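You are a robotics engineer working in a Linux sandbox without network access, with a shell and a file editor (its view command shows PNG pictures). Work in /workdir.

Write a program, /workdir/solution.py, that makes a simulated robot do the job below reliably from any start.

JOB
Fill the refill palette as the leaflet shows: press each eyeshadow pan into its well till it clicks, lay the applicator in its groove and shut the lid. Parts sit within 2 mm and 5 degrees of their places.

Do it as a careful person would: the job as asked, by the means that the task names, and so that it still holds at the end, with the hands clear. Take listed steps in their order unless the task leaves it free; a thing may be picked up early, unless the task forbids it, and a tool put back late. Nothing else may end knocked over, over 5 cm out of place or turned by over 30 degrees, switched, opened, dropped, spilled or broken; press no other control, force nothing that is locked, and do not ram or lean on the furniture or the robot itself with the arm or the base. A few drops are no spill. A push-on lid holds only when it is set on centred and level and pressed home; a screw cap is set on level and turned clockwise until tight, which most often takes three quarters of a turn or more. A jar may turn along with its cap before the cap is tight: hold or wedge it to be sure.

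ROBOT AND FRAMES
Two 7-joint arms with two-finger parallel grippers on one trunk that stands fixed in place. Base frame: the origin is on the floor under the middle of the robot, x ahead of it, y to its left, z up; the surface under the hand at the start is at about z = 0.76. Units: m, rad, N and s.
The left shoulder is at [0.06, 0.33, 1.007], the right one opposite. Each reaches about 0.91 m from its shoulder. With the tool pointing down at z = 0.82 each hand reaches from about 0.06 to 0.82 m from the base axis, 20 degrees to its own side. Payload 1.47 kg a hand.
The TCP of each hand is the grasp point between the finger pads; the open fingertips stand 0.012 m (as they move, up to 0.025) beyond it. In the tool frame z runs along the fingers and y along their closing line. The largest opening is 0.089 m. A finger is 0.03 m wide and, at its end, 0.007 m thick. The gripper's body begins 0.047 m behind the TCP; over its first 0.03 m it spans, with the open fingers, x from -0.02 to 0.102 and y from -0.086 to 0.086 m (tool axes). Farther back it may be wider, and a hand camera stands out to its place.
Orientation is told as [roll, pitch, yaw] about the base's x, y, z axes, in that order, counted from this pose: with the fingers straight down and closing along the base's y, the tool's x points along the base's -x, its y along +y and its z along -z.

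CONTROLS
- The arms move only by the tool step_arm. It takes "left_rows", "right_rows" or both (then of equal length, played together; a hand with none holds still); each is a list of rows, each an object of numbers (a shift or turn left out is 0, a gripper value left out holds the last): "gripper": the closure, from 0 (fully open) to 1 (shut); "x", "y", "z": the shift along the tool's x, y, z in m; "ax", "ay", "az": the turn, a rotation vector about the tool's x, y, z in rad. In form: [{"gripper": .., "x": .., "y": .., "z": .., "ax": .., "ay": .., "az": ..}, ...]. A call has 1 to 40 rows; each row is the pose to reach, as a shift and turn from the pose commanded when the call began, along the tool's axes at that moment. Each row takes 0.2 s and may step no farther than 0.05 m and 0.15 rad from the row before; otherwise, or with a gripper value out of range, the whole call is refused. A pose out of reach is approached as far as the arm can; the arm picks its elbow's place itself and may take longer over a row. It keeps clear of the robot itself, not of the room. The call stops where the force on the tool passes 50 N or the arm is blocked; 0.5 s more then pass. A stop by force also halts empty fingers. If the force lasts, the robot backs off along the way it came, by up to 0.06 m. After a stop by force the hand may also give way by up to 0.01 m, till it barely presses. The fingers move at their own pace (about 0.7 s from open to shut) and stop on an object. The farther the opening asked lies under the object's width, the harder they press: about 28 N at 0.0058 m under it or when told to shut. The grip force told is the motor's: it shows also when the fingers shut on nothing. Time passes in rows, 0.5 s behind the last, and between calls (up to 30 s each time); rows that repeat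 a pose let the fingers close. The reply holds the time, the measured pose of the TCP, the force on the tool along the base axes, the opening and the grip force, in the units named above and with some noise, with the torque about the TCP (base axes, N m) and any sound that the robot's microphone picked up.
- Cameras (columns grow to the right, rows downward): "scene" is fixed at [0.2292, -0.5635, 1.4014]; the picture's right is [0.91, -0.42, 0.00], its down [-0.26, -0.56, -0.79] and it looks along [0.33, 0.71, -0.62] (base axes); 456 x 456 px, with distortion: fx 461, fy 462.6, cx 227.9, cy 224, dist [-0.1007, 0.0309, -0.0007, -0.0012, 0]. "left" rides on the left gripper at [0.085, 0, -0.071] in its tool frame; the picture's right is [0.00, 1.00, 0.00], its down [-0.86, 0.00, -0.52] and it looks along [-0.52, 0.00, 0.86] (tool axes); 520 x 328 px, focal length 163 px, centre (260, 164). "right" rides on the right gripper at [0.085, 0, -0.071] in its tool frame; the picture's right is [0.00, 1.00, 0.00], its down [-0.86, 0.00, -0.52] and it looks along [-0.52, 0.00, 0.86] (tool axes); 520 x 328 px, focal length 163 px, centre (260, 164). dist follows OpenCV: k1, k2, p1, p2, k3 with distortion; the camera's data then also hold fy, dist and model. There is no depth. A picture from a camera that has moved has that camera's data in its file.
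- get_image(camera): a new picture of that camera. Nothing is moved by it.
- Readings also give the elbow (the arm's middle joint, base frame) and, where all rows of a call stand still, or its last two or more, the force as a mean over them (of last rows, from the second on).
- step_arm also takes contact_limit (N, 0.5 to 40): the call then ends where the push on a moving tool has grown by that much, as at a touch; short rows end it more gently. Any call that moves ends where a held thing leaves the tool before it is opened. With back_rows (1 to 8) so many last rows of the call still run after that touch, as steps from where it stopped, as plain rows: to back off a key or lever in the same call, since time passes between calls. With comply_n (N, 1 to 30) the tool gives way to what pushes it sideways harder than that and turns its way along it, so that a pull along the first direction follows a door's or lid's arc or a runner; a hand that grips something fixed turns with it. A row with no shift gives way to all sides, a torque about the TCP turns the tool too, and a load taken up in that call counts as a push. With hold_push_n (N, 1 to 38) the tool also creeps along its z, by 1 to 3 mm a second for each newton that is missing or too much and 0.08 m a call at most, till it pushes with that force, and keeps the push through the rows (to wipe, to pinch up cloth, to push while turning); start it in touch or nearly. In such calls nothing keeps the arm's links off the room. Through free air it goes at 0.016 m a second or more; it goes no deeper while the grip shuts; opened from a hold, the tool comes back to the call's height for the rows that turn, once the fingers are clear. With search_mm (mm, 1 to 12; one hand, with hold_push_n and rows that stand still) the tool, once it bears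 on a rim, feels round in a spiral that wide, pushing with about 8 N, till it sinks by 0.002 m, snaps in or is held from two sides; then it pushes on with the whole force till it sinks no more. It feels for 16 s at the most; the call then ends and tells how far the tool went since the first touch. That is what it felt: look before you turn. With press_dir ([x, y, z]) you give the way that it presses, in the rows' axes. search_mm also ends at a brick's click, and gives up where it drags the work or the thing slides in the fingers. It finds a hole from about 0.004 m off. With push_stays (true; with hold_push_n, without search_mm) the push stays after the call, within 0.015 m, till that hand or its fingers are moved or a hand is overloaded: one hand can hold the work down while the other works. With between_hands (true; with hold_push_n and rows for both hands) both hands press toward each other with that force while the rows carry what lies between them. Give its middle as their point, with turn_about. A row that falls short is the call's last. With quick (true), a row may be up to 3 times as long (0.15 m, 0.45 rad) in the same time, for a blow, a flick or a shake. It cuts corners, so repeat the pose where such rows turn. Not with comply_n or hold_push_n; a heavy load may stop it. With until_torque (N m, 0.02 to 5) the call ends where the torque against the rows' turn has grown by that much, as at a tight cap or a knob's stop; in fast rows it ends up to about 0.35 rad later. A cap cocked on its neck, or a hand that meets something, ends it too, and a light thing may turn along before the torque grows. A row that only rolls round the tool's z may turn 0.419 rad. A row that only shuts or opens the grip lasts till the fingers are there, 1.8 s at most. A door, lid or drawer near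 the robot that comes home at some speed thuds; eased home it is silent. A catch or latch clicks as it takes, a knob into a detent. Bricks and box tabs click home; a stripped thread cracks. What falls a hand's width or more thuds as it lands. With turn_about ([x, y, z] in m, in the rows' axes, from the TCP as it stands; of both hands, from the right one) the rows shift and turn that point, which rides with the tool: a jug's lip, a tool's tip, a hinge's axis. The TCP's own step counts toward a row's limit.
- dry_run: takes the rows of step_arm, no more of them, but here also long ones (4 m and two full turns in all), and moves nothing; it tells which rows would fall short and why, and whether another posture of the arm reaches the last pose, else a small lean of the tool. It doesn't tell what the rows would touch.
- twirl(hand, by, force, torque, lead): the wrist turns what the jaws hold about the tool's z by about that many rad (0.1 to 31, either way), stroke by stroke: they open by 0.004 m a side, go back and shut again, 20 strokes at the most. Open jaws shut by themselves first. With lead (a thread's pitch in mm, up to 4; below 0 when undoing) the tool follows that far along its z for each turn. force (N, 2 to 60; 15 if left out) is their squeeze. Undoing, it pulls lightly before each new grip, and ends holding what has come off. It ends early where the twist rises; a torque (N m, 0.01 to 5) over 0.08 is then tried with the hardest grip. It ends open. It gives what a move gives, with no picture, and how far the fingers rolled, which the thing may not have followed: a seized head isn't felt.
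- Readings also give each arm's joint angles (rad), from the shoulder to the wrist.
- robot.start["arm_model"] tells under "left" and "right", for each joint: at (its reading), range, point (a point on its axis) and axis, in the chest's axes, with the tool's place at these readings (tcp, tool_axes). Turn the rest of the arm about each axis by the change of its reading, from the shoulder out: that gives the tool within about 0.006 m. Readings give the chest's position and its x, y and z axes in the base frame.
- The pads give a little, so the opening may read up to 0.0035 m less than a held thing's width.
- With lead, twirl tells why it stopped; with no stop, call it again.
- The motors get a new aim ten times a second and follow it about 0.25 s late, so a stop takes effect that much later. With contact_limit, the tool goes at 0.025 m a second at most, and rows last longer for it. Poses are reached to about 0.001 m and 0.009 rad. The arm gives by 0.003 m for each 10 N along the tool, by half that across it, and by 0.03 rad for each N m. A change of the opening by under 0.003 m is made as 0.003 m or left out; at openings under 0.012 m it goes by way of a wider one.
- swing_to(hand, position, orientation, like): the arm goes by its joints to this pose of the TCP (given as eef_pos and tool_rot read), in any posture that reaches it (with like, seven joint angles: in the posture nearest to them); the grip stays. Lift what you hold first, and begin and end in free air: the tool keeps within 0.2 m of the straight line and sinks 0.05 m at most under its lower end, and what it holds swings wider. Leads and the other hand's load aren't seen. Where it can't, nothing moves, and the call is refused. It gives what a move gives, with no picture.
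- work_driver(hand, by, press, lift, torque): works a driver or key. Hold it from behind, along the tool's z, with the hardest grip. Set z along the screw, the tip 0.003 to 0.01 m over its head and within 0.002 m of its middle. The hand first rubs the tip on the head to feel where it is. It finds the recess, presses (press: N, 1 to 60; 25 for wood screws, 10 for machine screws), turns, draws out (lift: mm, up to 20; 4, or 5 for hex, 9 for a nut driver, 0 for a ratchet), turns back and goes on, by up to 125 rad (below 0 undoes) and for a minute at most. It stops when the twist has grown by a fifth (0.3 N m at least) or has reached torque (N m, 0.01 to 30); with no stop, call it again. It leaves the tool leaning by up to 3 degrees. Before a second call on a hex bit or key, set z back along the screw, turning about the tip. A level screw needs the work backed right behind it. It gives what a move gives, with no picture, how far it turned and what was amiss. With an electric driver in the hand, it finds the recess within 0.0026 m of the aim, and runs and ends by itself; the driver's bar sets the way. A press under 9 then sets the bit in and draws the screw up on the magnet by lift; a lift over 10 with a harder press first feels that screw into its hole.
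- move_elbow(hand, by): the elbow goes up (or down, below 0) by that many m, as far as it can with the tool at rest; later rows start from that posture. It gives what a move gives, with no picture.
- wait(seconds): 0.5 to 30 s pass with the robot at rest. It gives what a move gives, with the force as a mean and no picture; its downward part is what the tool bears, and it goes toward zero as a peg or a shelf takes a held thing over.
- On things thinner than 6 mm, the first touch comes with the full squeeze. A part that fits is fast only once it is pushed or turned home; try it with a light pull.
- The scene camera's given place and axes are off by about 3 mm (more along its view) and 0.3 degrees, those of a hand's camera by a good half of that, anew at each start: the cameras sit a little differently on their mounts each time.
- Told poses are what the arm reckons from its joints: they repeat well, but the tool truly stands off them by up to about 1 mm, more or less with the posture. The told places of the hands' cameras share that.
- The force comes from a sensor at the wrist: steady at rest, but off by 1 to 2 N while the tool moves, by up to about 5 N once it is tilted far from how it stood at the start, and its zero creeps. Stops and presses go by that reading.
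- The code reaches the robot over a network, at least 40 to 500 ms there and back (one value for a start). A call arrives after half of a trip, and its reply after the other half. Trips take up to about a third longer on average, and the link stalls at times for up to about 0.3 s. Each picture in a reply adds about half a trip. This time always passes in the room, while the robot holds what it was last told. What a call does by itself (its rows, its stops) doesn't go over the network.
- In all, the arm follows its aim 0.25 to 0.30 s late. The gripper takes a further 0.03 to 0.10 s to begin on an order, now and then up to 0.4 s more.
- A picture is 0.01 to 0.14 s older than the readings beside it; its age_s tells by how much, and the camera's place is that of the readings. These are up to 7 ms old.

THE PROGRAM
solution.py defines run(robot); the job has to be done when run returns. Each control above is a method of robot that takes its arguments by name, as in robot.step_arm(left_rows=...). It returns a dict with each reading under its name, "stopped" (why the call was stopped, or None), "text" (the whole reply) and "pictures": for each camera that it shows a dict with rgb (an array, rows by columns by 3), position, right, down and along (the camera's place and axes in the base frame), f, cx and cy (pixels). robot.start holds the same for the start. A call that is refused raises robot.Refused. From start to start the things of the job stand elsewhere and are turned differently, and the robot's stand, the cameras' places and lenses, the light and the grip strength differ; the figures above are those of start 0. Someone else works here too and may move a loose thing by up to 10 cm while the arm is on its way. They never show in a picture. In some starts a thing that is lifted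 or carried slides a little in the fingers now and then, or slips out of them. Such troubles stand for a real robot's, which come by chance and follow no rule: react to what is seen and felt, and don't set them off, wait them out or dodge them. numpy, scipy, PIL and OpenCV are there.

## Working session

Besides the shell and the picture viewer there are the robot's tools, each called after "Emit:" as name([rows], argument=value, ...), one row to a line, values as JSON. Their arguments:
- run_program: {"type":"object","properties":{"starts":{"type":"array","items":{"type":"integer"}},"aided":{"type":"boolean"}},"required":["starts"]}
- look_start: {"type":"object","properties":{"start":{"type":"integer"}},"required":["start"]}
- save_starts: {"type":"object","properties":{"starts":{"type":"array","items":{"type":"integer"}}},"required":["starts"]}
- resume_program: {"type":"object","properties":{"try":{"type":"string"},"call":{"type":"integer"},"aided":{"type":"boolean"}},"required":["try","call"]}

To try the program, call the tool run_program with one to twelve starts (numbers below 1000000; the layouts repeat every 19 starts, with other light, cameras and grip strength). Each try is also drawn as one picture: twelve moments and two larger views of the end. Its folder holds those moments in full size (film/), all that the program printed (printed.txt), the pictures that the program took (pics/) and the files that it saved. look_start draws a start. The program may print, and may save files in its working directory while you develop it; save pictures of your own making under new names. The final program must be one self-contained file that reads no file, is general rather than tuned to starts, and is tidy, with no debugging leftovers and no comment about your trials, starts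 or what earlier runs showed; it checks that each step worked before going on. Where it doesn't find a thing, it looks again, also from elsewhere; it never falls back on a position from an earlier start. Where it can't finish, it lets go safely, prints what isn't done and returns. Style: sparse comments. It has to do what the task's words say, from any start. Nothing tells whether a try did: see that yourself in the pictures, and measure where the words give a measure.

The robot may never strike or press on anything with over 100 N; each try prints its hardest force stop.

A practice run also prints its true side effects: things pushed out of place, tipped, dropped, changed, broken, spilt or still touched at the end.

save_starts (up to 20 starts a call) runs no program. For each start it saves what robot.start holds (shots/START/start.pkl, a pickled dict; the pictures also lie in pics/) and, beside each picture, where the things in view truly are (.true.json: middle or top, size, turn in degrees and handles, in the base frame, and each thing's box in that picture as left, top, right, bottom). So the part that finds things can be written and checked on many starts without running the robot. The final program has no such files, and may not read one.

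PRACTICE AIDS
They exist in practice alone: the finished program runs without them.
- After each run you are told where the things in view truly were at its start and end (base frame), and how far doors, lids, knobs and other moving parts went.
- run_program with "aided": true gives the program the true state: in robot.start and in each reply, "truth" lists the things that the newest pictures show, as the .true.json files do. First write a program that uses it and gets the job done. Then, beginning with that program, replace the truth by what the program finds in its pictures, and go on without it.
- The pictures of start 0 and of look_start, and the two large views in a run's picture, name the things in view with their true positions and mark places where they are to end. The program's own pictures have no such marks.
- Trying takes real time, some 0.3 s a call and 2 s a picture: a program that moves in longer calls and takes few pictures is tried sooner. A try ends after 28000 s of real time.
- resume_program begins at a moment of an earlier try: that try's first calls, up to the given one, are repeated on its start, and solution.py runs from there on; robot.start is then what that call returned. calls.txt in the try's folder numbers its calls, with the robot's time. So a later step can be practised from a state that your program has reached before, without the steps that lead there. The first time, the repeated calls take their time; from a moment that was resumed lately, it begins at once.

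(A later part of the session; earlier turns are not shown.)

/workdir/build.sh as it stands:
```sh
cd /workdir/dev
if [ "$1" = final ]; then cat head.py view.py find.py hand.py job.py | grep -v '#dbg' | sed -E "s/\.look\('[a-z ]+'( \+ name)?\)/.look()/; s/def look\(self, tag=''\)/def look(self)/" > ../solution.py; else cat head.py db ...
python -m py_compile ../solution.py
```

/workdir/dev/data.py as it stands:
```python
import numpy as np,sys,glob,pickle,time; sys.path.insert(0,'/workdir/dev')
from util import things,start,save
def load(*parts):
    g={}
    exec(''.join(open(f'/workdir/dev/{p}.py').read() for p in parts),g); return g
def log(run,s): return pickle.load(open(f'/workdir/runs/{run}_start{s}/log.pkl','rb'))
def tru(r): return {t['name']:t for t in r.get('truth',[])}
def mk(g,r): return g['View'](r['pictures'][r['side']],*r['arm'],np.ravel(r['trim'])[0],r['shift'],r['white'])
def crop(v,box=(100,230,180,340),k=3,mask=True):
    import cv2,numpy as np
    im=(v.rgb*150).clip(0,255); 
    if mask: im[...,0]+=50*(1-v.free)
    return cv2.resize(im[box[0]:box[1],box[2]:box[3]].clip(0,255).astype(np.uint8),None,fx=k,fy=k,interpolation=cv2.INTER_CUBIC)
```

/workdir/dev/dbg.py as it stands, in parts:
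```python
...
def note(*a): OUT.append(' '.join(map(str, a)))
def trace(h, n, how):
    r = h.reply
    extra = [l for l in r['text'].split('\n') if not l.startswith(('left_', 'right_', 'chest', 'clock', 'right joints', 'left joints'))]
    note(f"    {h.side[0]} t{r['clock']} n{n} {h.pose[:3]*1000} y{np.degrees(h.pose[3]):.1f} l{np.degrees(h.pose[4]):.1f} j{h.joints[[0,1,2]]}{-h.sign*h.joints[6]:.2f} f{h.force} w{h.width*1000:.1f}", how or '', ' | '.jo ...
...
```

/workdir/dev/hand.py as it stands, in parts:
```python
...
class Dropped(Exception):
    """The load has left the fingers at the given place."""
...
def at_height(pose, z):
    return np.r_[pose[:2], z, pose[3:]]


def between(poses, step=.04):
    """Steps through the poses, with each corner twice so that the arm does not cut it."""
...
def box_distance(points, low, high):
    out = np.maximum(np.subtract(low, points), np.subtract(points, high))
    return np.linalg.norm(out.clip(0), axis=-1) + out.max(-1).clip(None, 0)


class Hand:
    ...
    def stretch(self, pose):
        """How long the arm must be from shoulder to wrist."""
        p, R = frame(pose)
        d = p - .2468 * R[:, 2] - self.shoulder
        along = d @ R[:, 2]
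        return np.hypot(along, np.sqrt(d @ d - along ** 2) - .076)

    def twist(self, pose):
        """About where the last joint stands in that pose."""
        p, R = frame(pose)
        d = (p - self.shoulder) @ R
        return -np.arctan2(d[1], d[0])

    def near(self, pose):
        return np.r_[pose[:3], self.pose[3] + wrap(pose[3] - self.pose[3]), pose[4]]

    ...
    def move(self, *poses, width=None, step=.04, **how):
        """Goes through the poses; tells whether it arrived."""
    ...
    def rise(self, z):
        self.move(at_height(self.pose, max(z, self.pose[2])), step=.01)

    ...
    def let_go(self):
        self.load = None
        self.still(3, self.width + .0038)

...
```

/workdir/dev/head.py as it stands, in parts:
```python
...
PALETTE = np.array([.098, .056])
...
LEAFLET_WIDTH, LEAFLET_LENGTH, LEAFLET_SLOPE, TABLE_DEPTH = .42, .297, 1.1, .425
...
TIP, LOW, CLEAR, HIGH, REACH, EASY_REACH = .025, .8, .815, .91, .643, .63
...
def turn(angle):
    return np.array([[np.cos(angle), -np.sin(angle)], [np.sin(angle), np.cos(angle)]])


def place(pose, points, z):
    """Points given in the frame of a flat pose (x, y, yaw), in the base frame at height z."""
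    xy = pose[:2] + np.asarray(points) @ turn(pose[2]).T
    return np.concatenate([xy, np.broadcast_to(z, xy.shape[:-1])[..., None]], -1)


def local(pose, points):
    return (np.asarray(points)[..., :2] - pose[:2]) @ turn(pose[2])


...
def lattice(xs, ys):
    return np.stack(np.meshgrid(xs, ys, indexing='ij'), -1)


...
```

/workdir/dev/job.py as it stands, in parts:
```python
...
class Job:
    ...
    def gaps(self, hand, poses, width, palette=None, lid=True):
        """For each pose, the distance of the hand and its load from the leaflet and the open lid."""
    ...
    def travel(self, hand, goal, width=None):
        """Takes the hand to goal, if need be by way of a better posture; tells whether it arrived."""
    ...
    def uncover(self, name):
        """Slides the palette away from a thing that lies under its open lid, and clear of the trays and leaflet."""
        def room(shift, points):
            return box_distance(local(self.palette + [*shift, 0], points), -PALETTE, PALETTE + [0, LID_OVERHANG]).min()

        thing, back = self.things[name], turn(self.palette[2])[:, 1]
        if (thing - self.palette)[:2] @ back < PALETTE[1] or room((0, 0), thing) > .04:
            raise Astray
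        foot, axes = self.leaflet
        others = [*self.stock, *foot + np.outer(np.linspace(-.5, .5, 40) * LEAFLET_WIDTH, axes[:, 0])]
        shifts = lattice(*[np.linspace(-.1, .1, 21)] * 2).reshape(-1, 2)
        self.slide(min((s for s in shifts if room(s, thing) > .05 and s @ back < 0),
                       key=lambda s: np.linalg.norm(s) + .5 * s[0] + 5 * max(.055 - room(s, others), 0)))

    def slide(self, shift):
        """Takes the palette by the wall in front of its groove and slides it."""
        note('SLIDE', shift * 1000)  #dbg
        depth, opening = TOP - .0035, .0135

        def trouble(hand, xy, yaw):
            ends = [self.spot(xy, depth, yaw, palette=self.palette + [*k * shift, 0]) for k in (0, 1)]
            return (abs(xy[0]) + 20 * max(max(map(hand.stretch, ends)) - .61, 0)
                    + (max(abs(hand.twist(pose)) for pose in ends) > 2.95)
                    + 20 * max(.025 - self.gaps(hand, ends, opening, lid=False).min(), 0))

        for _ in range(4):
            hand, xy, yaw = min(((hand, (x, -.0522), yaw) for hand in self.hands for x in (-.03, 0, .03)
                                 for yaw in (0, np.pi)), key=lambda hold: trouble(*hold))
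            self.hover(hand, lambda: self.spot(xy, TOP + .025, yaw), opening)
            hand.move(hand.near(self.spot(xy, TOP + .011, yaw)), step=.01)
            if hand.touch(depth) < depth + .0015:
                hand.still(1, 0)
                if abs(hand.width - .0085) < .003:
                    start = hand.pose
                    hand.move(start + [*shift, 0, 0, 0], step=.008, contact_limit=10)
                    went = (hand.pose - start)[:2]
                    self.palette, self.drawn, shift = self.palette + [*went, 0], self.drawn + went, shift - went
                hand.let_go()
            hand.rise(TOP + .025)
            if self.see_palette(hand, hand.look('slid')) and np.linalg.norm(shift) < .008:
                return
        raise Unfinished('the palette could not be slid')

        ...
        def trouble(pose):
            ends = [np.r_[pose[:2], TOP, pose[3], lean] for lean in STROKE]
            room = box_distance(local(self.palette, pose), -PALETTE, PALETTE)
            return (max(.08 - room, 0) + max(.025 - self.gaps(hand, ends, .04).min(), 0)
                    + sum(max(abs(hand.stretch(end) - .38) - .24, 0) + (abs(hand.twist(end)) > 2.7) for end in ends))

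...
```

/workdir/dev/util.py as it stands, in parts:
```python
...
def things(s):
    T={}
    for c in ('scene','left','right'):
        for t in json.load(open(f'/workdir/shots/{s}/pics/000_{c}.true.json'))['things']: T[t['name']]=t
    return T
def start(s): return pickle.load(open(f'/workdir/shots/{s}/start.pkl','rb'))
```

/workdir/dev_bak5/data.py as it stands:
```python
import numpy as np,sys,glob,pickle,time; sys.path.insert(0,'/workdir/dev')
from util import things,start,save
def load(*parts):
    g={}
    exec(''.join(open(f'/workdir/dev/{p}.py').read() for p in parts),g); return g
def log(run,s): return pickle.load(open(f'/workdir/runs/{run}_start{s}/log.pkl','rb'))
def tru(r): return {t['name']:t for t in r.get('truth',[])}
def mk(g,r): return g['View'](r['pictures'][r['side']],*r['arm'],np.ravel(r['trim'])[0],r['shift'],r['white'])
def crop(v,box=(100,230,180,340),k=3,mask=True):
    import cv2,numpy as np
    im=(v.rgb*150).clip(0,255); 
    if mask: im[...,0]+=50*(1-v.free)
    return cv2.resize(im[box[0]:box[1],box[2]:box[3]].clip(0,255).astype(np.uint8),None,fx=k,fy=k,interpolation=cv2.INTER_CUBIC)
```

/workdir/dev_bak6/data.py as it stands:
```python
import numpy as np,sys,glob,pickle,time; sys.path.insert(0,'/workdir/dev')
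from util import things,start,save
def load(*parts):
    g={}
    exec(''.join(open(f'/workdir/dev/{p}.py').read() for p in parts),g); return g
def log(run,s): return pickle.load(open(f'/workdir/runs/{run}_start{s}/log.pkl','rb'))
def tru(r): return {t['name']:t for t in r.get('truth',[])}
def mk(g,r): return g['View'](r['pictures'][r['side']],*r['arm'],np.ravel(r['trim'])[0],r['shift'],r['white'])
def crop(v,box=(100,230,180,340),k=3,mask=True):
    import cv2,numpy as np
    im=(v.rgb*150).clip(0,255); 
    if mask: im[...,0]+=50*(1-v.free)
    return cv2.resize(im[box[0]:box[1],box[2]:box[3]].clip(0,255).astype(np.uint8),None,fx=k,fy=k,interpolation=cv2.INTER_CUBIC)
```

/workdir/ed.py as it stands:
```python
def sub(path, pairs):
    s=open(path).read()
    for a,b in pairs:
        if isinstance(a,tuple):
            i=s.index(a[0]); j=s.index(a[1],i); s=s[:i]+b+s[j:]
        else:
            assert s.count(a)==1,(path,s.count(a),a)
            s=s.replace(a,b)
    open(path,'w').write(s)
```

```bash
cd /workdir && cut -c1-200 runs/037_start102/trace.txt | sed -n 18,120p
```

```text
  found red [703.9 245.6  10. ] err [-2.1 -2.4 -2. ] 0.8770092906632297
  found pink [ 722.7 -351.6   10. ] err [ 0.7 -0.6 -2. ] 0.6700150277925574
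  found green [ 720.3 -240.8   80. ] err [ 1.3  0.2 -8. ] 0.7975060127669161
  found teal [727.5 196.5  20. ] err [ 0.5 -0.5  1. ] 0.5668799808115842
  found blue [ 666.7 -268.    80. ] err [ 1.7  0.  -1. ] 0.871551672213907
  found purple [687.  148.9   0. ] err [ -1.   -0.1 -12. ] 0.8443431250997852
  found brown [747.9 144.9  20. ] err [-0.1 -2.1 -6. ] 0.7691128639655126
  found applicator [633.8 155.5 112. ] err [-0.2 -3.5 -1. ] 0.58076274
    r t378.9 n14 [ 379.7 -421.1  951.9] y274.1 l0.1 j[ 0.3 -0.6 -0.5]-1.66 f[-0.4 -0.3 -0.1] w0.0  
    r t380.2 n0 [ 380.2 -421.2  951.9] y274.1 l0.1 j[-0.2 -0.5 -0.1]-1.88 f[-0.2 -0.7  0. ] w0.0 STRAIGHTEN 
    l t382.6 n8 [584.8 -85.7 909.6] y-376.2 l0.1 j[0.6 0.8 0.1]2.73 f[-0.6 -0.7 -0.1] w0.0  
  look 4 inspect side 0.6
  found palette [566.8 -79.8  27.5] err [ 1.8 -0.8 -0.5] 687 680 0.94 4.5
    l t387.1 n15 [379.7 420.4 949.7] y-290.3 l-0.0 j[ 0.1 -0.5 -0.4]2.03 f[-0.2 -0.4 -0.5] w0.0  
    r t390.6 n14 [586.1 -78.5 909.3] y363.3 l-0.0 j[0.3 0.4 0.2]-2.69 f[-0.6 -0.2 -0.2] w0.0  
  look 5 inspect side -2.7
  found palette [565.9 -78.9  27.9] err [ 0.9  0.1 -0.1] 738 660 0.93 -1.3
== orange
    r t394.9 n14 [ 379.6 -419.9  951.8] y277.2 l0.1 j[-0.2 -0.5 -0.1]-1.92 f[-0.3 -0.1 -0.3] w0.0  
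    l t399.0 n17 [487.   59.5 829.9] y-212.3 l-14.2 j[0.3 0.1 0.3]-0.04 f[-0.4 -0.5  0.1] w49.1  
  look 6 over orange side 0.6
  found orange [534.5  24.6  30. ] err [-1.5  0.6  2. ] OVER [np.float64(1.11), np.float64(0.94), np.float64(0.47)]
SLIDE [  50. -100.]
    l t403.7 n18 [379.6 420.2 950.5] y-126.6 l-0.1 j[-0.2 -0.5 -0.1]-0.69 f[ 0.  -0.6 -0.6] w49.1  
    r t407.3 n15 [ 590.  -124.4  796.3] y208.0 l-0.0 j[0.1 0.5 0.3]-0.01 f[-0.4  0.   0.5] w12.8  
  look 7 hover side -2.5
  found palette [564.1 -76.9  27.9] err [-0.9  2.1 -0.1] 638 557 0.95 -1.2
    r t408.8 n3 [ 588.8 -123.1  781.8] y208.0 l-0.1 j[0.1 0.5 0.3]-0.01 f[-0.3 -0.5  0.1] w12.8  
    r t410.4 n5 [ 589.4 -123.7  767.5] y208.0 l-0.1 j[0.2 0.6 0.2]0.01 f[-0.2 -0.3 -0.1] w12.8 {'contact_limit': 3} 
    r t411.4 n1 [ 589.4 -123.7  767.6] y207.9 l-0.2 j[0.2 0.6 0.2]0.01 f[ 0.1  0.4 -0.1] w8.3  
    r t416.7 n15 [ 638.5 -223.3  767.6] y207.8 l-0.2 j[0.  0.6 0.2]-0.20 f[-2.1  1.1 -0.3] w8.3 {'contact_limit': 10} 
    r t417.9 n3 [ 638.8 -223.5  767.7] y207.8 l-0.2 j[0.  0.6 0.2]-0.20 f[-0.5 -0.6  0. ] w12.1  
    r t419.4 n4 [ 638.9 -223.7  795.7] y207.8 l-0.2 j[-0.   0.6  0.2]-0.21 f[-0.1 -0.3  0.2] w12.1  
  look 8 slid side -2.3
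  TRUTH refill palette [0.565, -0.079, 0.765] -> [0.614, -0.178, 0.765] 28.0 0 
  TRUTH pink eyeshadow pan [0.722, -0.351, 0.77] -> [0.746, -0.379, 0.77] -74.0 0 
  TRUTH green eyeshadow pan [0.719, -0.241, 0.77] -> [0.737, -0.269, 0.77] -88.0 0 
  TRUTH blue eyeshadow pan [0.665, -0.268, 0.77] -> [0.685, -0.3, 0.77] -95.0 0 
  TRUTH refill palette lid [0.528, -0.008, 0.823] -> [0.577, -0.108, 0.823] None None 104.8
  TRUTH right refill tray [0.672, -0.297, 0.765] -> [0.694, -0.328, 0.765] -85.0 0 
  found palette [ 613.2 -176.4   27.9] err [-0.8  1.6 -0.1] 635 546 0.94 -1.3
    r t424.1 n18 [ 380.2 -420.   950. ] y122.0 l0.1 j[-0.3 -0.5  0. ]0.71 f[-0.3 -0.3 -0.1] w12.1  
    l t427.9 n16 [536.8  24.9 819.9] y-149.7 l-0.0 j[0.3 0.5 0.4]-1.23 f[-0.3 -0.7 -0.3] w0.0  
    l t431.4 n16 [536.5  24.7 772. ] y-149.7 l-0.0 j[0.3 0.6 0.3]-1.25 f[-0.3 -0.9  0.4] w0.0 {'contact_limit': 3} stopped in row 15 (left hand): the force on the tool changed by as much as was asked;
  FELT it 772.5
    l t432.6 n3 [536.5  24.8 782.4] y-149.7 l-0.0 j[0.3 0.5 0.3]-1.25 f[-0.6 -0.5 -0.5] w0.0  
  RIM orange 0.08 0
SLIDE [-120.    0.]
    l t437.2 n19 [380.8 420.4 950.2] y-64.0 l-0.1 j[-0.2 -0.5 -0. ]-1.77 f[-0.1 -0.8 -0.1] w0.0  
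    r t441.6 n19 [ 637.4 -221.6  795.9] y27.8 l-0.2 j[-0.1  0.6  0.3]2.98 f[-0.1 -0.4  0.1] w12.1  
  look 9 hover side -2.5
  found palette [ 614.2 -177.8   28. ] err [ 0.2  0.2 -0. ] 640 532 0.96 -1.2
    r t443.1 n3 [ 638.8 -225.2  781.7] y28.3 l-0.1 j[-0.1  0.6  0.3]2.98 f[-0.4 -0.3  0.1] w12.1  
    r t444.7 n5 [ 639.3 -224.4  767.5] y28.3 l0.3 j[-0.1  0.6  0.3]2.97 f[ 0.1 -0.3  0.3] w12.1 {'contact_limit': 3} 
    r t445.7 n1 [ 638.9 -223.8  767.5] y28.2 l0.4 j[-0.1  0.6  0.3]2.97 f[ 0.1  1.5 -0.3] w8.3  
    r t451.3 n17 [ 519.2 -225.   767.8] y28.1 l0.2 j[-0.1  0.3  0.3]3.00 f[-1.  -1.7  2.7] w8.3 {'contact_limit': 10} 
    r t452.6 n3 [ 519.4 -224.9  767.8] y28.1 l0.2 j[-0.1  0.3  0.3]3.00 f[-0.1 -0.4  0.1] w12.1  
    r t454.0 n4 [ 518.6 -224.1  795.8] y28.1 l0.1 j[-0.1  0.2  0.3]2.96 f[-0.3 -0.4 -0.3] w12.1  
  look 10 slid side -2.7
  TRUTH refill palette [0.614, -0.178, 0.765] -> [0.495, -0.179, 0.765] 28.0 0 
  TRUTH refill palette lid [0.577, -0.108, 0.823] -> [0.457, -0.109, 0.823] None None 105.0
  found palette [ 495.1 -179.1   28.3] err [ 0.1 -0.1  0.3] 634 516 0.95 -1.2
    r t457.3 n12 [ 380.2 -420.   950.6] y51.3 l0.0 j[-0.3 -0.5  0. ]1.95 f[-0.1 -0.3  0. ] w12.1  
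    l t461.5 n18 [535.1  25.2 805.8] y-149.8 l-0.0 j[0.3 0.5 0.3]-1.23 f[-0.4 -1.  -0.4] w38.1  
  look 11 above orange side 0.6
  found orange [533.5  23.4  28.2] err [-2.5 -0.6  0.2] 0.51
    l t463.3 n4 [533.8  22.4 780.1] y-151.6 l-0.1 j[0.3 0.5 0.3]-1.22 f[-0.5 -0.9 -0.4] w38.1  
    l t464.9 n5 [533.9  22.9 767.2] y-151.6 l-0.1 j[0.3 0.6 0.3]-1.23 f[-0.4 -1.  -0.1] w38.1 {'contact_limit': 3} 
    l t465.9 n1 [533.9  22.8 767.4] y-151.6 l-0.1 j[0.3 0.6 0.3]-1.23 f[-0.5 -1.1 -0.2] w28.1  
  look 12 gripped orange side 0.8
  HELD orange [-0.1 -0.  -5.6]
  ROUTE 0.8 2
    l t472.9 n31 [ 479.3 -150.9  795.7] y-241.9 l-0.1 j[0.4 0.8 0.6]-0.04 f[-0.4 -0.7 -0.4] w28.1  
  look 13 hover side 0.9
  found palette [ 493.6 -177.8   28. ] err [-1.4  1.2 -0. ] 698 611 0.92 4.1
  INHAND orange [ 2.7 -0.5 -0.2] tilt 0
    l t474.8 n5 [ 478.6 -149.3  784.7] y-241.9 l0.0 j[0.4 0.8 0.6]-0.06 f[-0.3 -1.  -0.3] w28.1  
    l t476.4 n5 [ 478.9 -149.7  777.8] y-242.1 l-0.0 j[0.4 0.8 0.6]-0.05 f[-0.7 -1.   0.4] w28.1 {'contact_limit': 3} stopped in row 5 (left hand): the force on the tool changed by as much as was aske
  touch 4.4 [-0.2  0.3  4.4]
    l t478.9 n16 [ 478.9 -149.2  776.3] y-242.1 l0.2 j[0.4 0.8 0.6]-0.05 f[-0.9 -1.  -0.7] w28.1 {'contact_limit': 20} stopped in row 9 (left hand): the force on the tool changed by as much as was ask
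    l t496.2 n9 [ 482.6 -144.5  774.6] y-242.5 l-0.2 j[0.4 0.8 0.6]-0.04 f[-0.5 -1.4  5.6] w28.1 {'hold_push_n': 24, 'search_mm': 4, 'press_dir': [0.003999989333341867, 2.168404344971009e-19, 0.999992
    l t499.1 n16 [ 481.6 -143.5  773.3] y-242.8 l0.3 j[0.4 0.8 0.6]-0.03 f[-2.1  0.7  0.6] w28.1 {'contact_limit': 27} heard: snap | stopped in row 12 (left hand): the force on the tool changed by as 
  PRESS orange left -0.1 ['snap']
    l t500.5 n3 [ 481.7 -143.6  773.5] y-242.8 l-0.1 j[0.4 0.8 0.6]-0.02 f[ 0.3 -1.6  0.3] w32.0  
    l t501.9 n4 [ 480.9 -143.9  800.5] y-242.8 l-0.2 j[0.4 0.8 0.6]-0.01 f[-0.3 -1.2 -0.5] w32.0  
  look 14 seated orange side 0.8
  TRUTH refill palette [0.495, -0.179, 0.765] -> [0.497, -0.174, 0.765] 27.0 0 
  TRUTH orange eyeshadow pan [0.481, -0.153, 0.795] -> [0.482, -0.146, 0.773] -153.0 0 
  TRUTH refill palette lid [0.457, -0.109, 0.823] -> [0.46, -0.103, 0.823] None None 104.3
  found palette [ 495.3 -172.3   27.2] err [-1.7  1.7  0.2] 732 606 0.89 4.1
  SEAT orange [-0.7 -0.2] 0.773 0
    l t503.4 n3 [ 481.1 -143.9  800.3] y-242.7 l-0.2 j[0.4 0.8 0.6]-0.01 f[-0.3 -1.  -0.5] w36.0  
    l t508.1 n20 [381.2 420.  952.6] y-157.0 l-0.1 j[-0.4 -0.5  0.1]-0.08 f[-0.3 -1.  -0.4] w36.0  
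```

View /workdir/runs/037_start102/film.png

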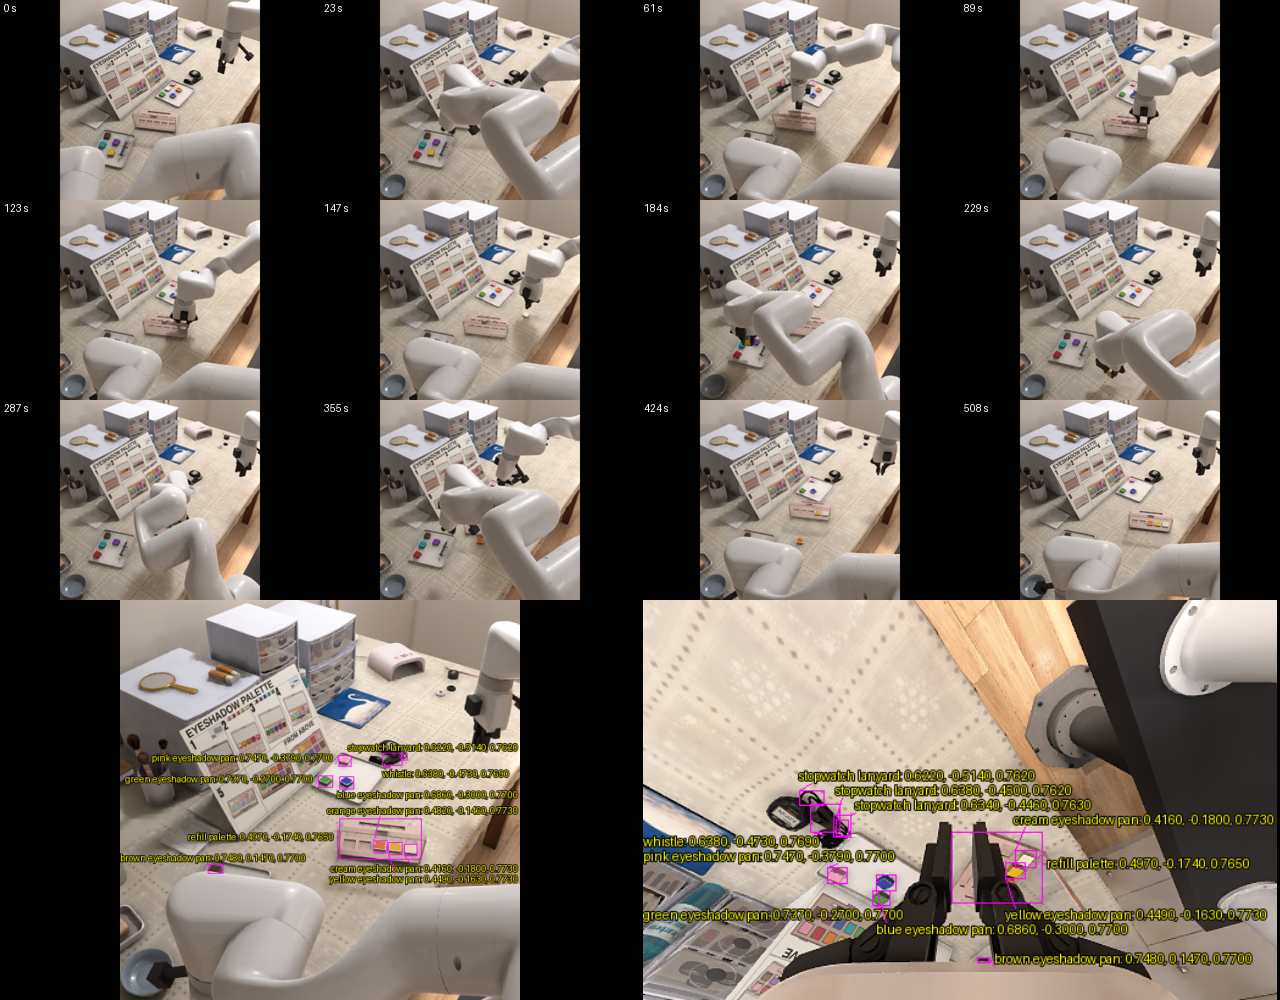

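```bash
cd /workdir && python - <<'E'
from ed import sub
sub('dev/job.py',[
(("        thing, back = self.things[name]","    def slide(self, shift):"),
"""        def trouble(shift):
            return (np.linalg.norm(shift) + .5 * shift[0]
                    + 3 * max(.08 - room(shift, self.stock), .03 - room(shift, edge), 0))

        thing, back = self.things[name], turn(self.palette[2])[:, 1]
        if (thing - self.palette)[:2] @ back < PALETTE[1] or room((0, 0), thing) > .03:
            raise Astray
        foot, axes = self.leaflet
        edge = foot + np.outer(np.linspace(-.5, .5, 40) * LEAFLET_WIDTH, axes[:, 0])
        shifts = lattice(*[np.linspace(-.1, .1, 21)] * 2).reshape(-1, 2)
        self.slide(min((shift for shift in shifts if room(shift, thing) > .04 and shift @ back < 0), key=trouble))

"""),
])
open('dev/x7.py','w').write('''

_press, _fill_done = Job.press_in, set()
def mishap(self, hand, name):
    if name in _fill_done or name not in ('yellow', 'red', 'teal'): return
    _fill_done.add(name)
    rng = np.random.default_rng(int(abs(hand.robot.start['left_eef_pos'][0]) * 1e4) + len(_fill_done))
    for k in range(300):
        xy = place(self.palette, (rng.uniform(-.08, .08), .056 + rng.uniform(.052, .06 + k * .0001)), 0)[:2]
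        goal = np.r_[xy, .79, self.palette[2] + np.pi / 2, rng.choice([-.6, -.8])]
        if self.gaps(hand, between([goal, at_height(goal, HIGH)], .02), .03).min() > .002 and hand.stretch(goal) < .63 and abs(hand.twist(goal)) < 2.9: break
    else: return
    note('  MISHAP behind', k)
    hand.rise(LOW)
    self.travel(hand, goal)
    inner = hand.pose + [*turn(self.palette[2]) @ [0, -.03], 0, 0, 0]
    if self.gaps(hand, [inner], .034)[0] > .002: hand.move(inner, step=.01, contact_limit=4)
    hand.load = None
    hand.let_go()
    hand.move(hand.near(goal), step=.01)
    raise Dropped(hand.pose[:2])
Job.press_in = lambda self, hand, name, *a: not mishap(self, hand, name) and _press(self, hand, name, *a)
''')
E
cat > t23.py <<'E'
import sys; sys.path.insert(0,'dev')
from data import *
import glob,pickle,types
G=load('head','dbg','view','find','hand','job')
g=types.SimpleNamespace(**G) if isinstance(G,dict) else G
np_=np
for d in sorted(glob.glob('runs/030_*')+glob.glob('runs/028_*')):
    L=pickle.load(open(d+'/log.pkl','rb'))
    tr=[l for l in open(d+'/trace.txt') if l.startswith('  found')][:11]
    stock=[np.array(list(map(float,l.split('[')[1].split(']')[0].split())))/[1000,1000,57.3] for l in tr if 'palette' not in l]
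    r=[r for t,r in L if t.startswith('above')][1]
    j=g.Job.__new__(g.Job); j.palette,j.leaflet,j.stock=r['pal'],r['leaflet'],stock
    out=[]
    j.slide=lambda s: out.append(s)
    for xy in ((0,.075),(-.07,.105),(.07,.1),(0,.115)):
        j.things={'red':np.r_[g.place(j.palette,xy,0)[:2],0]}
        j.uncover('red')
    def room(shift, points): return g.box_distance(g.local(j.palette + [*shift, 0], points), -g.PALETTE, g.PALETTE).min()
    print(d[-4:],np.round(j.palette*[100,100,57.3]).astype(int),round(j.leaflet[0][0]*100),round(room((0,0),stock)*100),[(tuple(np.round(s*100).astype(int).tolist()),round(room(s,stock)*100)) for s in out])
E
python t23.py
```

```text
rt69 [ 59  -1 259] 78 9 [((-6, 2), 10), ((-3, 2), 9), ((-4, 1), 10), ((-3, 1), 10)]
rt76 [ 51  10 158] 68 11 [((-3, 8), 7), ((-1, 4), 10), ((0, 4), 10), ((-1, 3), 11)]
rt77 [ 56   4 103] 72 9 [((7, 0), 7), ((4, 0), 8), ((4, 0), 8), ((3, 0), 8)]
rt78 [52  4 37] 67 8 [((-10, -10), 9), ((0, -4), 8), ((-5, -5), 11), ((0, -3), 9)]
rt79 [ 57  -7 271] 73 7 [((-7, 0), 10), ((-5, 1), 10), ((-5, 1), 10), ((-5, 1), 10)]
rt80 [ 54   6 340] 83 17 [((-5, -5), 17), ((-4, -2), 18), ((-3, -3), 17), ((-1, -2), 16)]
rt81 [ 61  -1 280] 77 8 [((-6, -2), 9), ((-4, 0), 10), ((-4, 0), 10), ((-3, 0), 10)]
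rt82 [ 59   1 176] 78 10 [((-7, 7), 8), ((-6, 2), 12), ((-2, 4), 8), ((-2, 3), 9)]
rt83 [57 -8 28] 78 15 [((2, -6), 9), ((0, -4), 12), ((-6, -4), 15), ((1, -2), 13)]
rt84 [ 56  -9 193] 73 9 [((-10, 4), 8), ((-6, 1), 9), ((-8, 2), 9), ((-6, 1), 9)]
rt85 [56  2 -1] 77 11 [((-8, -7), 8), ((-2, -4), 8), ((-5, -3), 10), ((-2, -3), 9)]
rt86 [ 54  -8 354] 77 8 [((-8, -6), 9), ((-6, -3), 8), ((-6, -2), 9), ((-5, -2), 8)]
rt87 [ 60  -2 272] 73 6 [((-7, 3), 9), ((-4, 3), 8), ((-4, 3), 8), ((-3, 3), 8)]
rt88 [ 59  -1 259] 78 9 [((-6, 2), 11), ((-4, 0), 11), ((-4, 0), 11), ((-3, 1), 11)]
rt89 [ 52  -1 258] 66 10 [((-6, 2), 11), ((-4, 0), 11), ((-4, 0), 11), ((-3, 0), 10)]
rt90 [ 57  -6 279] 73 10 [((-6, -2), 10), ((-4, 0), 12), ((-4, 0), 12), ((-3, 0), 11)]
rt91 [55 -6 45] 67 9 [((-10, -10), 8), ((1, -4), 5), ((-5, -5), 8), ((-10, -10), 8)]
rt92 [ 56  -2 188] 73 11 [((-3, 6), 10), ((-2, 3), 13), ((-2, 4), 12), ((-2, 2), 13)]
rt93 [ 55   6 202] 68 9 [((-10, 3), 9), ((-6, 0), 10), ((-6, 2), 8), ((-4, 1), 9)]
rt94 [ 51   5 199] 67 8 [((-8, 4), 9), ((-5, 2), 8), ((-6, 2), 9), ((-4, 1), 9)]
rt95 [ 51   9 158] 68 10 [((-3, 8), 8), ((-1, 4), 11), ((0, 4), 11), ((-1, 3), 12)]
rt96 [ 56   4 103] 72 9 [((7, 0), 7), ((4, 0), 8), ((4, 0), 8), ((3, 0), 8)]
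```

```bash
cd /workdir && sh build.sh && cat dev/x7.py >> solution.py && python -m py_compile solution.py && echo ok
```

```text
ok
```

Emit:
run_program(starts=[115,116,121,122], aided=true)

```text
start 115: the program ran to its end; ended at 653 s after 262 calls; force stops 0; side effects: none; picture: runs/038_start115/film.png
truly, at the start (base frame, m): refill palette middle [0.558, 0.039, 0.765], turned 103.0 degrees; eyeshadow applicator middle [0.584, 0.262, 0.775], turned -86.0 degrees; cream eyeshadow pan middle [0.648, -0.189, 0.77], turned -86.0 degrees; yellow eyeshadow pan middle [0.627, 0.296, 0.77], turned -75.0 degrees; orange eyeshadow pan middle [0.594, -0.219, 0.77], turned -93.0 degrees; red eyeshadow pan middle [0.679, 0.325, 0.77], turned -96.0 degrees; pink eyeshadow pan middle [0.648, -0.244, 0.77], turned -79.0 degrees; green eyeshadow pan middle [0.648, -0.134, 0.77], turned -93.0 degrees; teal eyeshadow pan middle [0.683, 0.27, 0.77], turned -89.0 degrees; blue eyeshadow pan middle [0.594, -0.159, 0.77], turned -100.0 degrees; purple eyeshadow pan middle [0.632, 0.236, 0.77], turned -96.0 degrees; brown eyeshadow pan middle [0.688, 0.215, 0.77], turned -82.0 degrees; refill palette lid middle [0.48, 0.021, 0.823], turned to 105.0 degrees (shut 0.0, open 105.0); right refill tray middle [0.6, -0.189, 0.765], turned -90.0 degrees; left refill tray middle [0.636, 0.266, 0.765], turned -86.0 degrees
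truly, at the end (base frame, m): refill palette middle [0.639, 0.041, 0.765], turned 103.0 degrees; eyeshadow applicator middle [0.584, 0.262, 0.775], turned -86.0 degrees; cream eyeshadow pan middle [0.624, -0.038, 0.773], turned 13.0 degrees; yellow eyeshadow pan middle [0.616, -0.002, 0.773], turned -167.0 degrees; orange eyeshadow pan middle [0.608, 0.034, 0.773], turned -77.0 degrees; red eyeshadow pan middle [0.394, 0.198, 0.766], turned 90.0 degrees; pink eyeshadow pan middle [0.649, -0.245, 0.77], turned -79.0 degrees; green eyeshadow pan middle [0.647, -0.135, 0.77], turned -93.0 degrees; teal eyeshadow pan middle [0.683, 0.27, 0.77], turned -89.0 degrees; blue eyeshadow pan middle [0.594, -0.161, 0.77], turned -100.0 degrees; purple eyeshadow pan middle [0.632, 0.236, 0.77], turned -96.0 degrees; brown eyeshadow pan middle [0.688, 0.215, 0.77], turned -82.0 degrees; stopwatch lanyard middle [0.574, -0.41, 0.762]; stopwatch lanyard middle [0.579, -0.402, 0.763]; whistle middle [0.589, -0.366, 0.769], turned -100.0 degrees; stopwatch lanyard middle [0.583, -0.339, 0.763]
truly, parts that move: refill palette lid turns from 0 (shut) to 105 (open) degrees: 105 at the start, 104.9 to 105 on the way, 105 at the end
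Traceback (most recent call last):
  File "solution.py", line 1300, in run
    job.work()
    ~~~~~~~~^^
  File "solution.py", line 1278, in work
    self.fill(colour)
    ~~~~~~~~~^^^^^^^^
  File "solution.py", line 1208, in fill
    if self.attempt(name):
       ~~~~~~~~~~~~^^^^^^
  File "solution.py", line 1197, in attempt
    return self.press_in(hand, name, goal[4], held) if name in WELLS else self.lay_in(hand, name, held)
           ~~~~~~~~~~~~~^^^^^^^^^^^^^^^^^^^^^^^^^^^
  File "solution.py", line 1330, in <lambda>
    Job.press_in = lambda self, hand, name, *a: not mishap(self, hand, name) and _press(self, hand, name, *a)
                                                                                 ~~~~~~^^^^^^^^^^^^^^^^^^^^^^
  File "solution.py", line 1101, in press_in
    self.hover(hand, lambda: self.seat(hand, colour, TOP + .024, lean))
    ~~~~~~~~~~^^^^^^^^^^^^^^^^^^^^^^^^^^^^^^^^^^^^^^^^^^^^^^^^^^^^^^^^^
  File "solution.py", line 813, in hover
    raise Unfinished('the hand could not get over the palette')
<run_path>.Unfinished: the hand could not get over the palette
Stopped: the hand could not get over the palette. Not done: red pan, pink pan, green pan, teal pan, blue pan, purple pan, brown pan, applicator, lid.

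start 116: the program ran to its end; ended at 538 s after 250 calls; force stops 0; side effects: none; picture: runs/038_start116/film.png
truly, at the start (base frame, m): refill palette middle [0.519, 0.044, 0.765], turned 37.0 degrees; eyeshadow applicator middle [0.521, 0.269, 0.775], turned -95.0 degrees; cream eyeshadow pan middle [0.602, -0.181, 0.77], turned -82.0 degrees; yellow eyeshadow pan middle [0.569, 0.294, 0.77], turned -85.0 degrees; orange eyeshadow pan middle [0.551, -0.216, 0.77], turned -89.0 degrees; red eyeshadow pan middle [0.625, 0.314, 0.77], turned -106.0 degrees; pink eyeshadow pan middle [0.607, -0.236, 0.77], turned -75.0 degrees; green eyeshadow pan middle [0.597, -0.127, 0.77], turned -89.0 degrees; teal eyeshadow pan middle [0.62, 0.259, 0.77], turned -99.0 degrees; blue eyeshadow pan middle [0.546, -0.156, 0.77], turned -96.0 degrees; purple eyeshadow pan middle [0.564, 0.234, 0.77], turned -106.0 degrees; brown eyeshadow pan middle [0.615, 0.205, 0.77], turned -92.0 degrees; refill palette lid middle [0.472, 0.108, 0.823], turned to 105.0 degrees (shut 0.0, open 105.0); left refill tray middle [0.572, 0.264, 0.765], turned -95.0 degrees; right refill tray middle [0.554, -0.186, 0.765], turned -85.0 degrees; stopwatch lanyard middle [0.533, -0.339, 0.763]
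truly, at the end (base frame, m): refill palette middle [0.454, -0.051, 0.765], turned 36.0 degrees; eyeshadow applicator middle [0.521, 0.269, 0.775], turned -95.0 degrees; cream eyeshadow pan middle [0.375, -0.069, 0.773], turned -54.0 degrees; yellow eyeshadow pan middle [0.405, -0.047, 0.773], turned -144.0 degrees; orange eyeshadow pan middle [0.435, -0.025, 0.773], turned -54.0 degrees; red eyeshadow pan middle [0.465, -0.003, 0.773], turned 126.0 degrees; pink eyeshadow pan middle [0.495, 0.018, 0.773], turned -54.0 degrees; green eyeshadow pan middle [0.399, -0.101, 0.773], turned -54.0 degrees; teal eyeshadow pan middle [0.334, -0.007, 0.766], turned -174.0 degrees; blue eyeshadow pan middle [0.545, -0.164, 0.77], turned -92.0 degrees; purple eyeshadow pan middle [0.564, 0.234, 0.77], turned -106.0 degrees; brown eyeshadow pan middle [0.615, 0.205, 0.77], turned -92.0 degrees; stopwatch lanyard middle [0.524, -0.41, 0.762]; stopwatch lanyard middle [0.529, -0.402, 0.763]; whistle middle [0.539, -0.366, 0.769], turned -100.0 degrees; stopwatch lanyard middle [0.533, -0.339, 0.763]
truly, parts that move: refill palette lid turns from 0 (shut) to 105 (open) degrees: 105 at the start, 105 to 105 on the way, 105 at the end
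Traceback (most recent call last):
  File "solution.py", line 1300, in run
    job.work()
    ~~~~~~~~^^
  File "solution.py", line 1278, in work
    self.fill(colour)
    ~~~~~~~~~^^^^^^^^
  File "solution.py", line 1208, in fill
    if self.attempt(name):
       ~~~~~~~~~~~~^^^^^^
  File "solution.py", line 1184, in attempt
    return self.examine(name)
           ~~~~~~~~~~~~^^^^^^
  File "solution.py", line 1048, in examine
    hand, goal, _ = self.grasp(colour, TOP, oblong)
                    ~~~~~~~~~~^^^^^^^^^^^^^^^^^^^^^
  File "solution.py", line 949, in grasp
    self.uncover(name)
    ~~~~~~~~~~~~^^^^^^
  File "solution.py", line 888, in uncover
    self.slide(min((shift for shift in shifts if room(shift, thing) > .04 and shift @ back < 0), key=trouble))
    ~~~~~~~~~~^^^^^^^^^^^^^^^^^^^^^^^^^^^^^^^^^^^^^^^^^^^^^^^^^^^^^^^^^^^^^^^^^^^^^^^^^^^^^^^^^^^^^^^^^^^^^^^^
  File "solution.py", line 917, in slide
    raise Unfinished('the palette could not be slid')
<run_path>.Unfinished: the palette could not be slid
Stopped: the palette could not be slid. Not done: teal pan, blue pan, purple pan, brown pan, applicator, lid.

start 121: the program ran to its end; ended at 1065 s after 405 calls; force stops 0; side effects: none; picture: runs/038_start121/film.png
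truly, at the start (base frame, m): refill palette middle [0.627, -0.078, 0.765], turned 28.0 degrees; eyeshadow applicator middle [0.634, 0.159, 0.775], turned -67.0 degrees; cream eyeshadow pan middle [0.72, -0.296, 0.77], turned -85.0 degrees; yellow eyeshadow pan middle [0.665, 0.204, 0.77], turned -57.0 degrees; orange eyeshadow pan middle [0.667, -0.328, 0.77], turned -92.0 degrees; red eyeshadow pan middle [0.706, 0.248, 0.77], turned -78.0 degrees; pink eyeshadow pan middle [0.722, -0.351, 0.77], turned -78.0 degrees; green eyeshadow pan middle [0.719, -0.241, 0.77], turned -92.0 degrees; teal eyeshadow pan middle [0.727, 0.197, 0.77], turned -71.0 degrees; blue eyeshadow pan middle [0.665, -0.268, 0.77], turned -99.0 degrees; purple eyeshadow pan middle [0.688, 0.149, 0.77], turned -78.0 degrees; brown eyeshadow pan middle [0.748, 0.147, 0.77], turned -64.0 degrees; refill palette lid middle [0.59, -0.007, 0.823], turned to 105.0 degrees (shut 0.0, open 105.0); right refill tray middle [0.672, -0.297, 0.765], turned -89.0 degrees
truly, at the end (base frame, m): refill palette middle [0.503, -0.187, 0.765], turned 28.0 degrees; eyeshadow applicator middle [0.634, 0.159, 0.775], turned -68.0 degrees; blue eyeshadow pan middle [0.665, -0.268, 0.77], turned -99.0 degrees; purple eyeshadow pan middle [0.688, 0.149, 0.77], turned -78.0 degrees; brown eyeshadow pan middle [0.748, 0.147, 0.77], turned -64.0 degrees; stopwatch lanyard middle [0.633, -0.439, 0.763]; stopwatch lanyard middle [0.637, -0.443, 0.762]; stopwatch lanyard middle [0.624, -0.51, 0.762]; stopwatch lanyard middle [0.628, -0.502, 0.763]; whistle middle [0.639, -0.466, 0.769], turned -100.0 degrees; little powder bowl middle [0.66, 0.41, 0.776], turned -90.0 degrees; knotted lanyard hank middle [0.668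, -0.432, 0.767], turned -98.0 degrees; stopwatch middle [0.672, -0.517, 0.769], turned -94.0 degrees; right refill tray middle [0.672, -0.297, 0.765], turned -89.0 degrees; left refill tray middle [0.682, 0.179, 0.765], turned -68.0 degrees
truly, parts that move: refill palette lid turns from 0 (shut) to 105 (open) degrees: 105 at the start, 105 to 105 on the way, 105 at the end
Traceback (most recent call last):
  File "solution.py", line 1208, in fill
    if self.attempt(name):
       ~~~~~~~~~~~~^^^^^^
  File "solution.py", line 1184, in attempt
    return self.examine(name)
           ~~~~~~~~~~~~^^^^^^
  File "solution.py", line 1043, in examine
    raise Astray
<run_path>.Astray

During handling of the above exception, another exception occurred:

Traceback (most recent call last):
  File "solution.py", line 1300, in run
    job.work()
    ~~~~~~~~^^
  File "solution.py", line 1278, in work
    self.fill(colour)
    ~~~~~~~~~^^^^^^^^
  File "solution.py", line 1223, in fill
    self.search(name)
    ~~~~~~~~~~~^^^^^^
  File "solution.py", line 836, in search
    raise Unfinished(f'the {title(name)} was not found')
<run_path>.Unfinished: the teal pan was not found
Stopped: the teal pan was not found. Not done: teal pan, blue pan, purple pan, brown pan, applicator, lid.

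start 122: the program ran to its end; ended at 608 s after 288 calls; force stops 0; side effects: none; picture: runs/038_start122/film.png
truly, at the start (base frame, m): refill palette middle [0.589, -0.085, 0.765], turned -166.0 degrees; eyeshadow applicator middle [0.561, 0.105, 0.775], turned -77.0 degrees; cream eyeshadow pan middle [0.668, -0.293, 0.77], turned -85.0 degrees; yellow eyeshadow pan middle [0.599, 0.145, 0.77], turned -67.0 degrees; orange eyeshadow pan middle [0.615, -0.325, 0.77], turned -92.0 degrees; red eyeshadow pan middle [0.647, 0.181, 0.77], turned -88.0 degrees; pink eyeshadow pan middle [0.67, -0.348, 0.77], turned -78.0 degrees; green eyeshadow pan middle [0.666, -0.238, 0.77], turned -92.0 degrees; teal eyeshadow pan middle [0.659, 0.127, 0.77], turned -81.0 degrees; blue eyeshadow pan middle [0.613, -0.265, 0.77], turned -99.0 degrees; purple eyeshadow pan middle [0.612, 0.086, 0.77], turned -88.0 degrees; brown eyeshadow pan middle [0.671, 0.073, 0.77], turned -74.0 degrees; left refill tray middle [0.612, 0.117, 0.765], turned -77.0 degrees; refill palette lid middle [0.608, -0.163, 0.823], turned to 105.0 degrees (shut 0.0, open 105.0); little powder bowl middle [0.61, 0.36, 0.776], turned -90.0 degrees; right refill tray middle [0.62, -0.294, 0.765], turned -88.0 degrees
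truly, at the end (base frame, m): refill palette middle [0.561, -0.083, 0.765], turned -166.0 degrees; eyeshadow applicator middle [0.551, -0.042, 0.77], turned -166.0 degrees; cream eyeshadow pan middle [0.64, -0.096, 0.773], turned 104.0 degrees; yellow eyeshadow pan middle [0.604, -0.105, 0.773], turned -76.0 degrees; orange eyeshadow pan middle [0.569, -0.114, 0.773], turned -75.0 degrees; red eyeshadow pan middle [0.533, -0.123, 0.773], turned -75.0 degrees; pink eyeshadow pan middle [0.497, -0.133, 0.773], turned -75.0 degrees; green eyeshadow pan middle [0.63, -0.057, 0.773], turned 104.0 degrees; teal eyeshadow pan middle [0.594, -0.066, 0.773], turned -75.0 degrees; blue eyeshadow pan middle [0.559, -0.075, 0.773], turned -165.0 degrees; purple eyeshadow pan middle [0.523, -0.085, 0.773], turned -76.0 degrees; brown eyeshadow pan middle [0.487, -0.094, 0.773], turned -75.0 degrees; stopwatch lanyard middle [0.583, -0.489, 0.763]; stopwatch lanyard middle [0.587, -0.493, 0.762]; little powder bowl middle [0.61, 0.36, 0.776], turned -90.0 degrees; whistle middle [0.589, -0.516, 0.769], turned -100.0 degrees
truly, parts that move: refill palette lid turns from 0 (shut) to 105 (open) degrees: 105 at the start, -0 to 105 on the way, -0 at the end
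All pans and the applicator are in, and the lid is shut.
```

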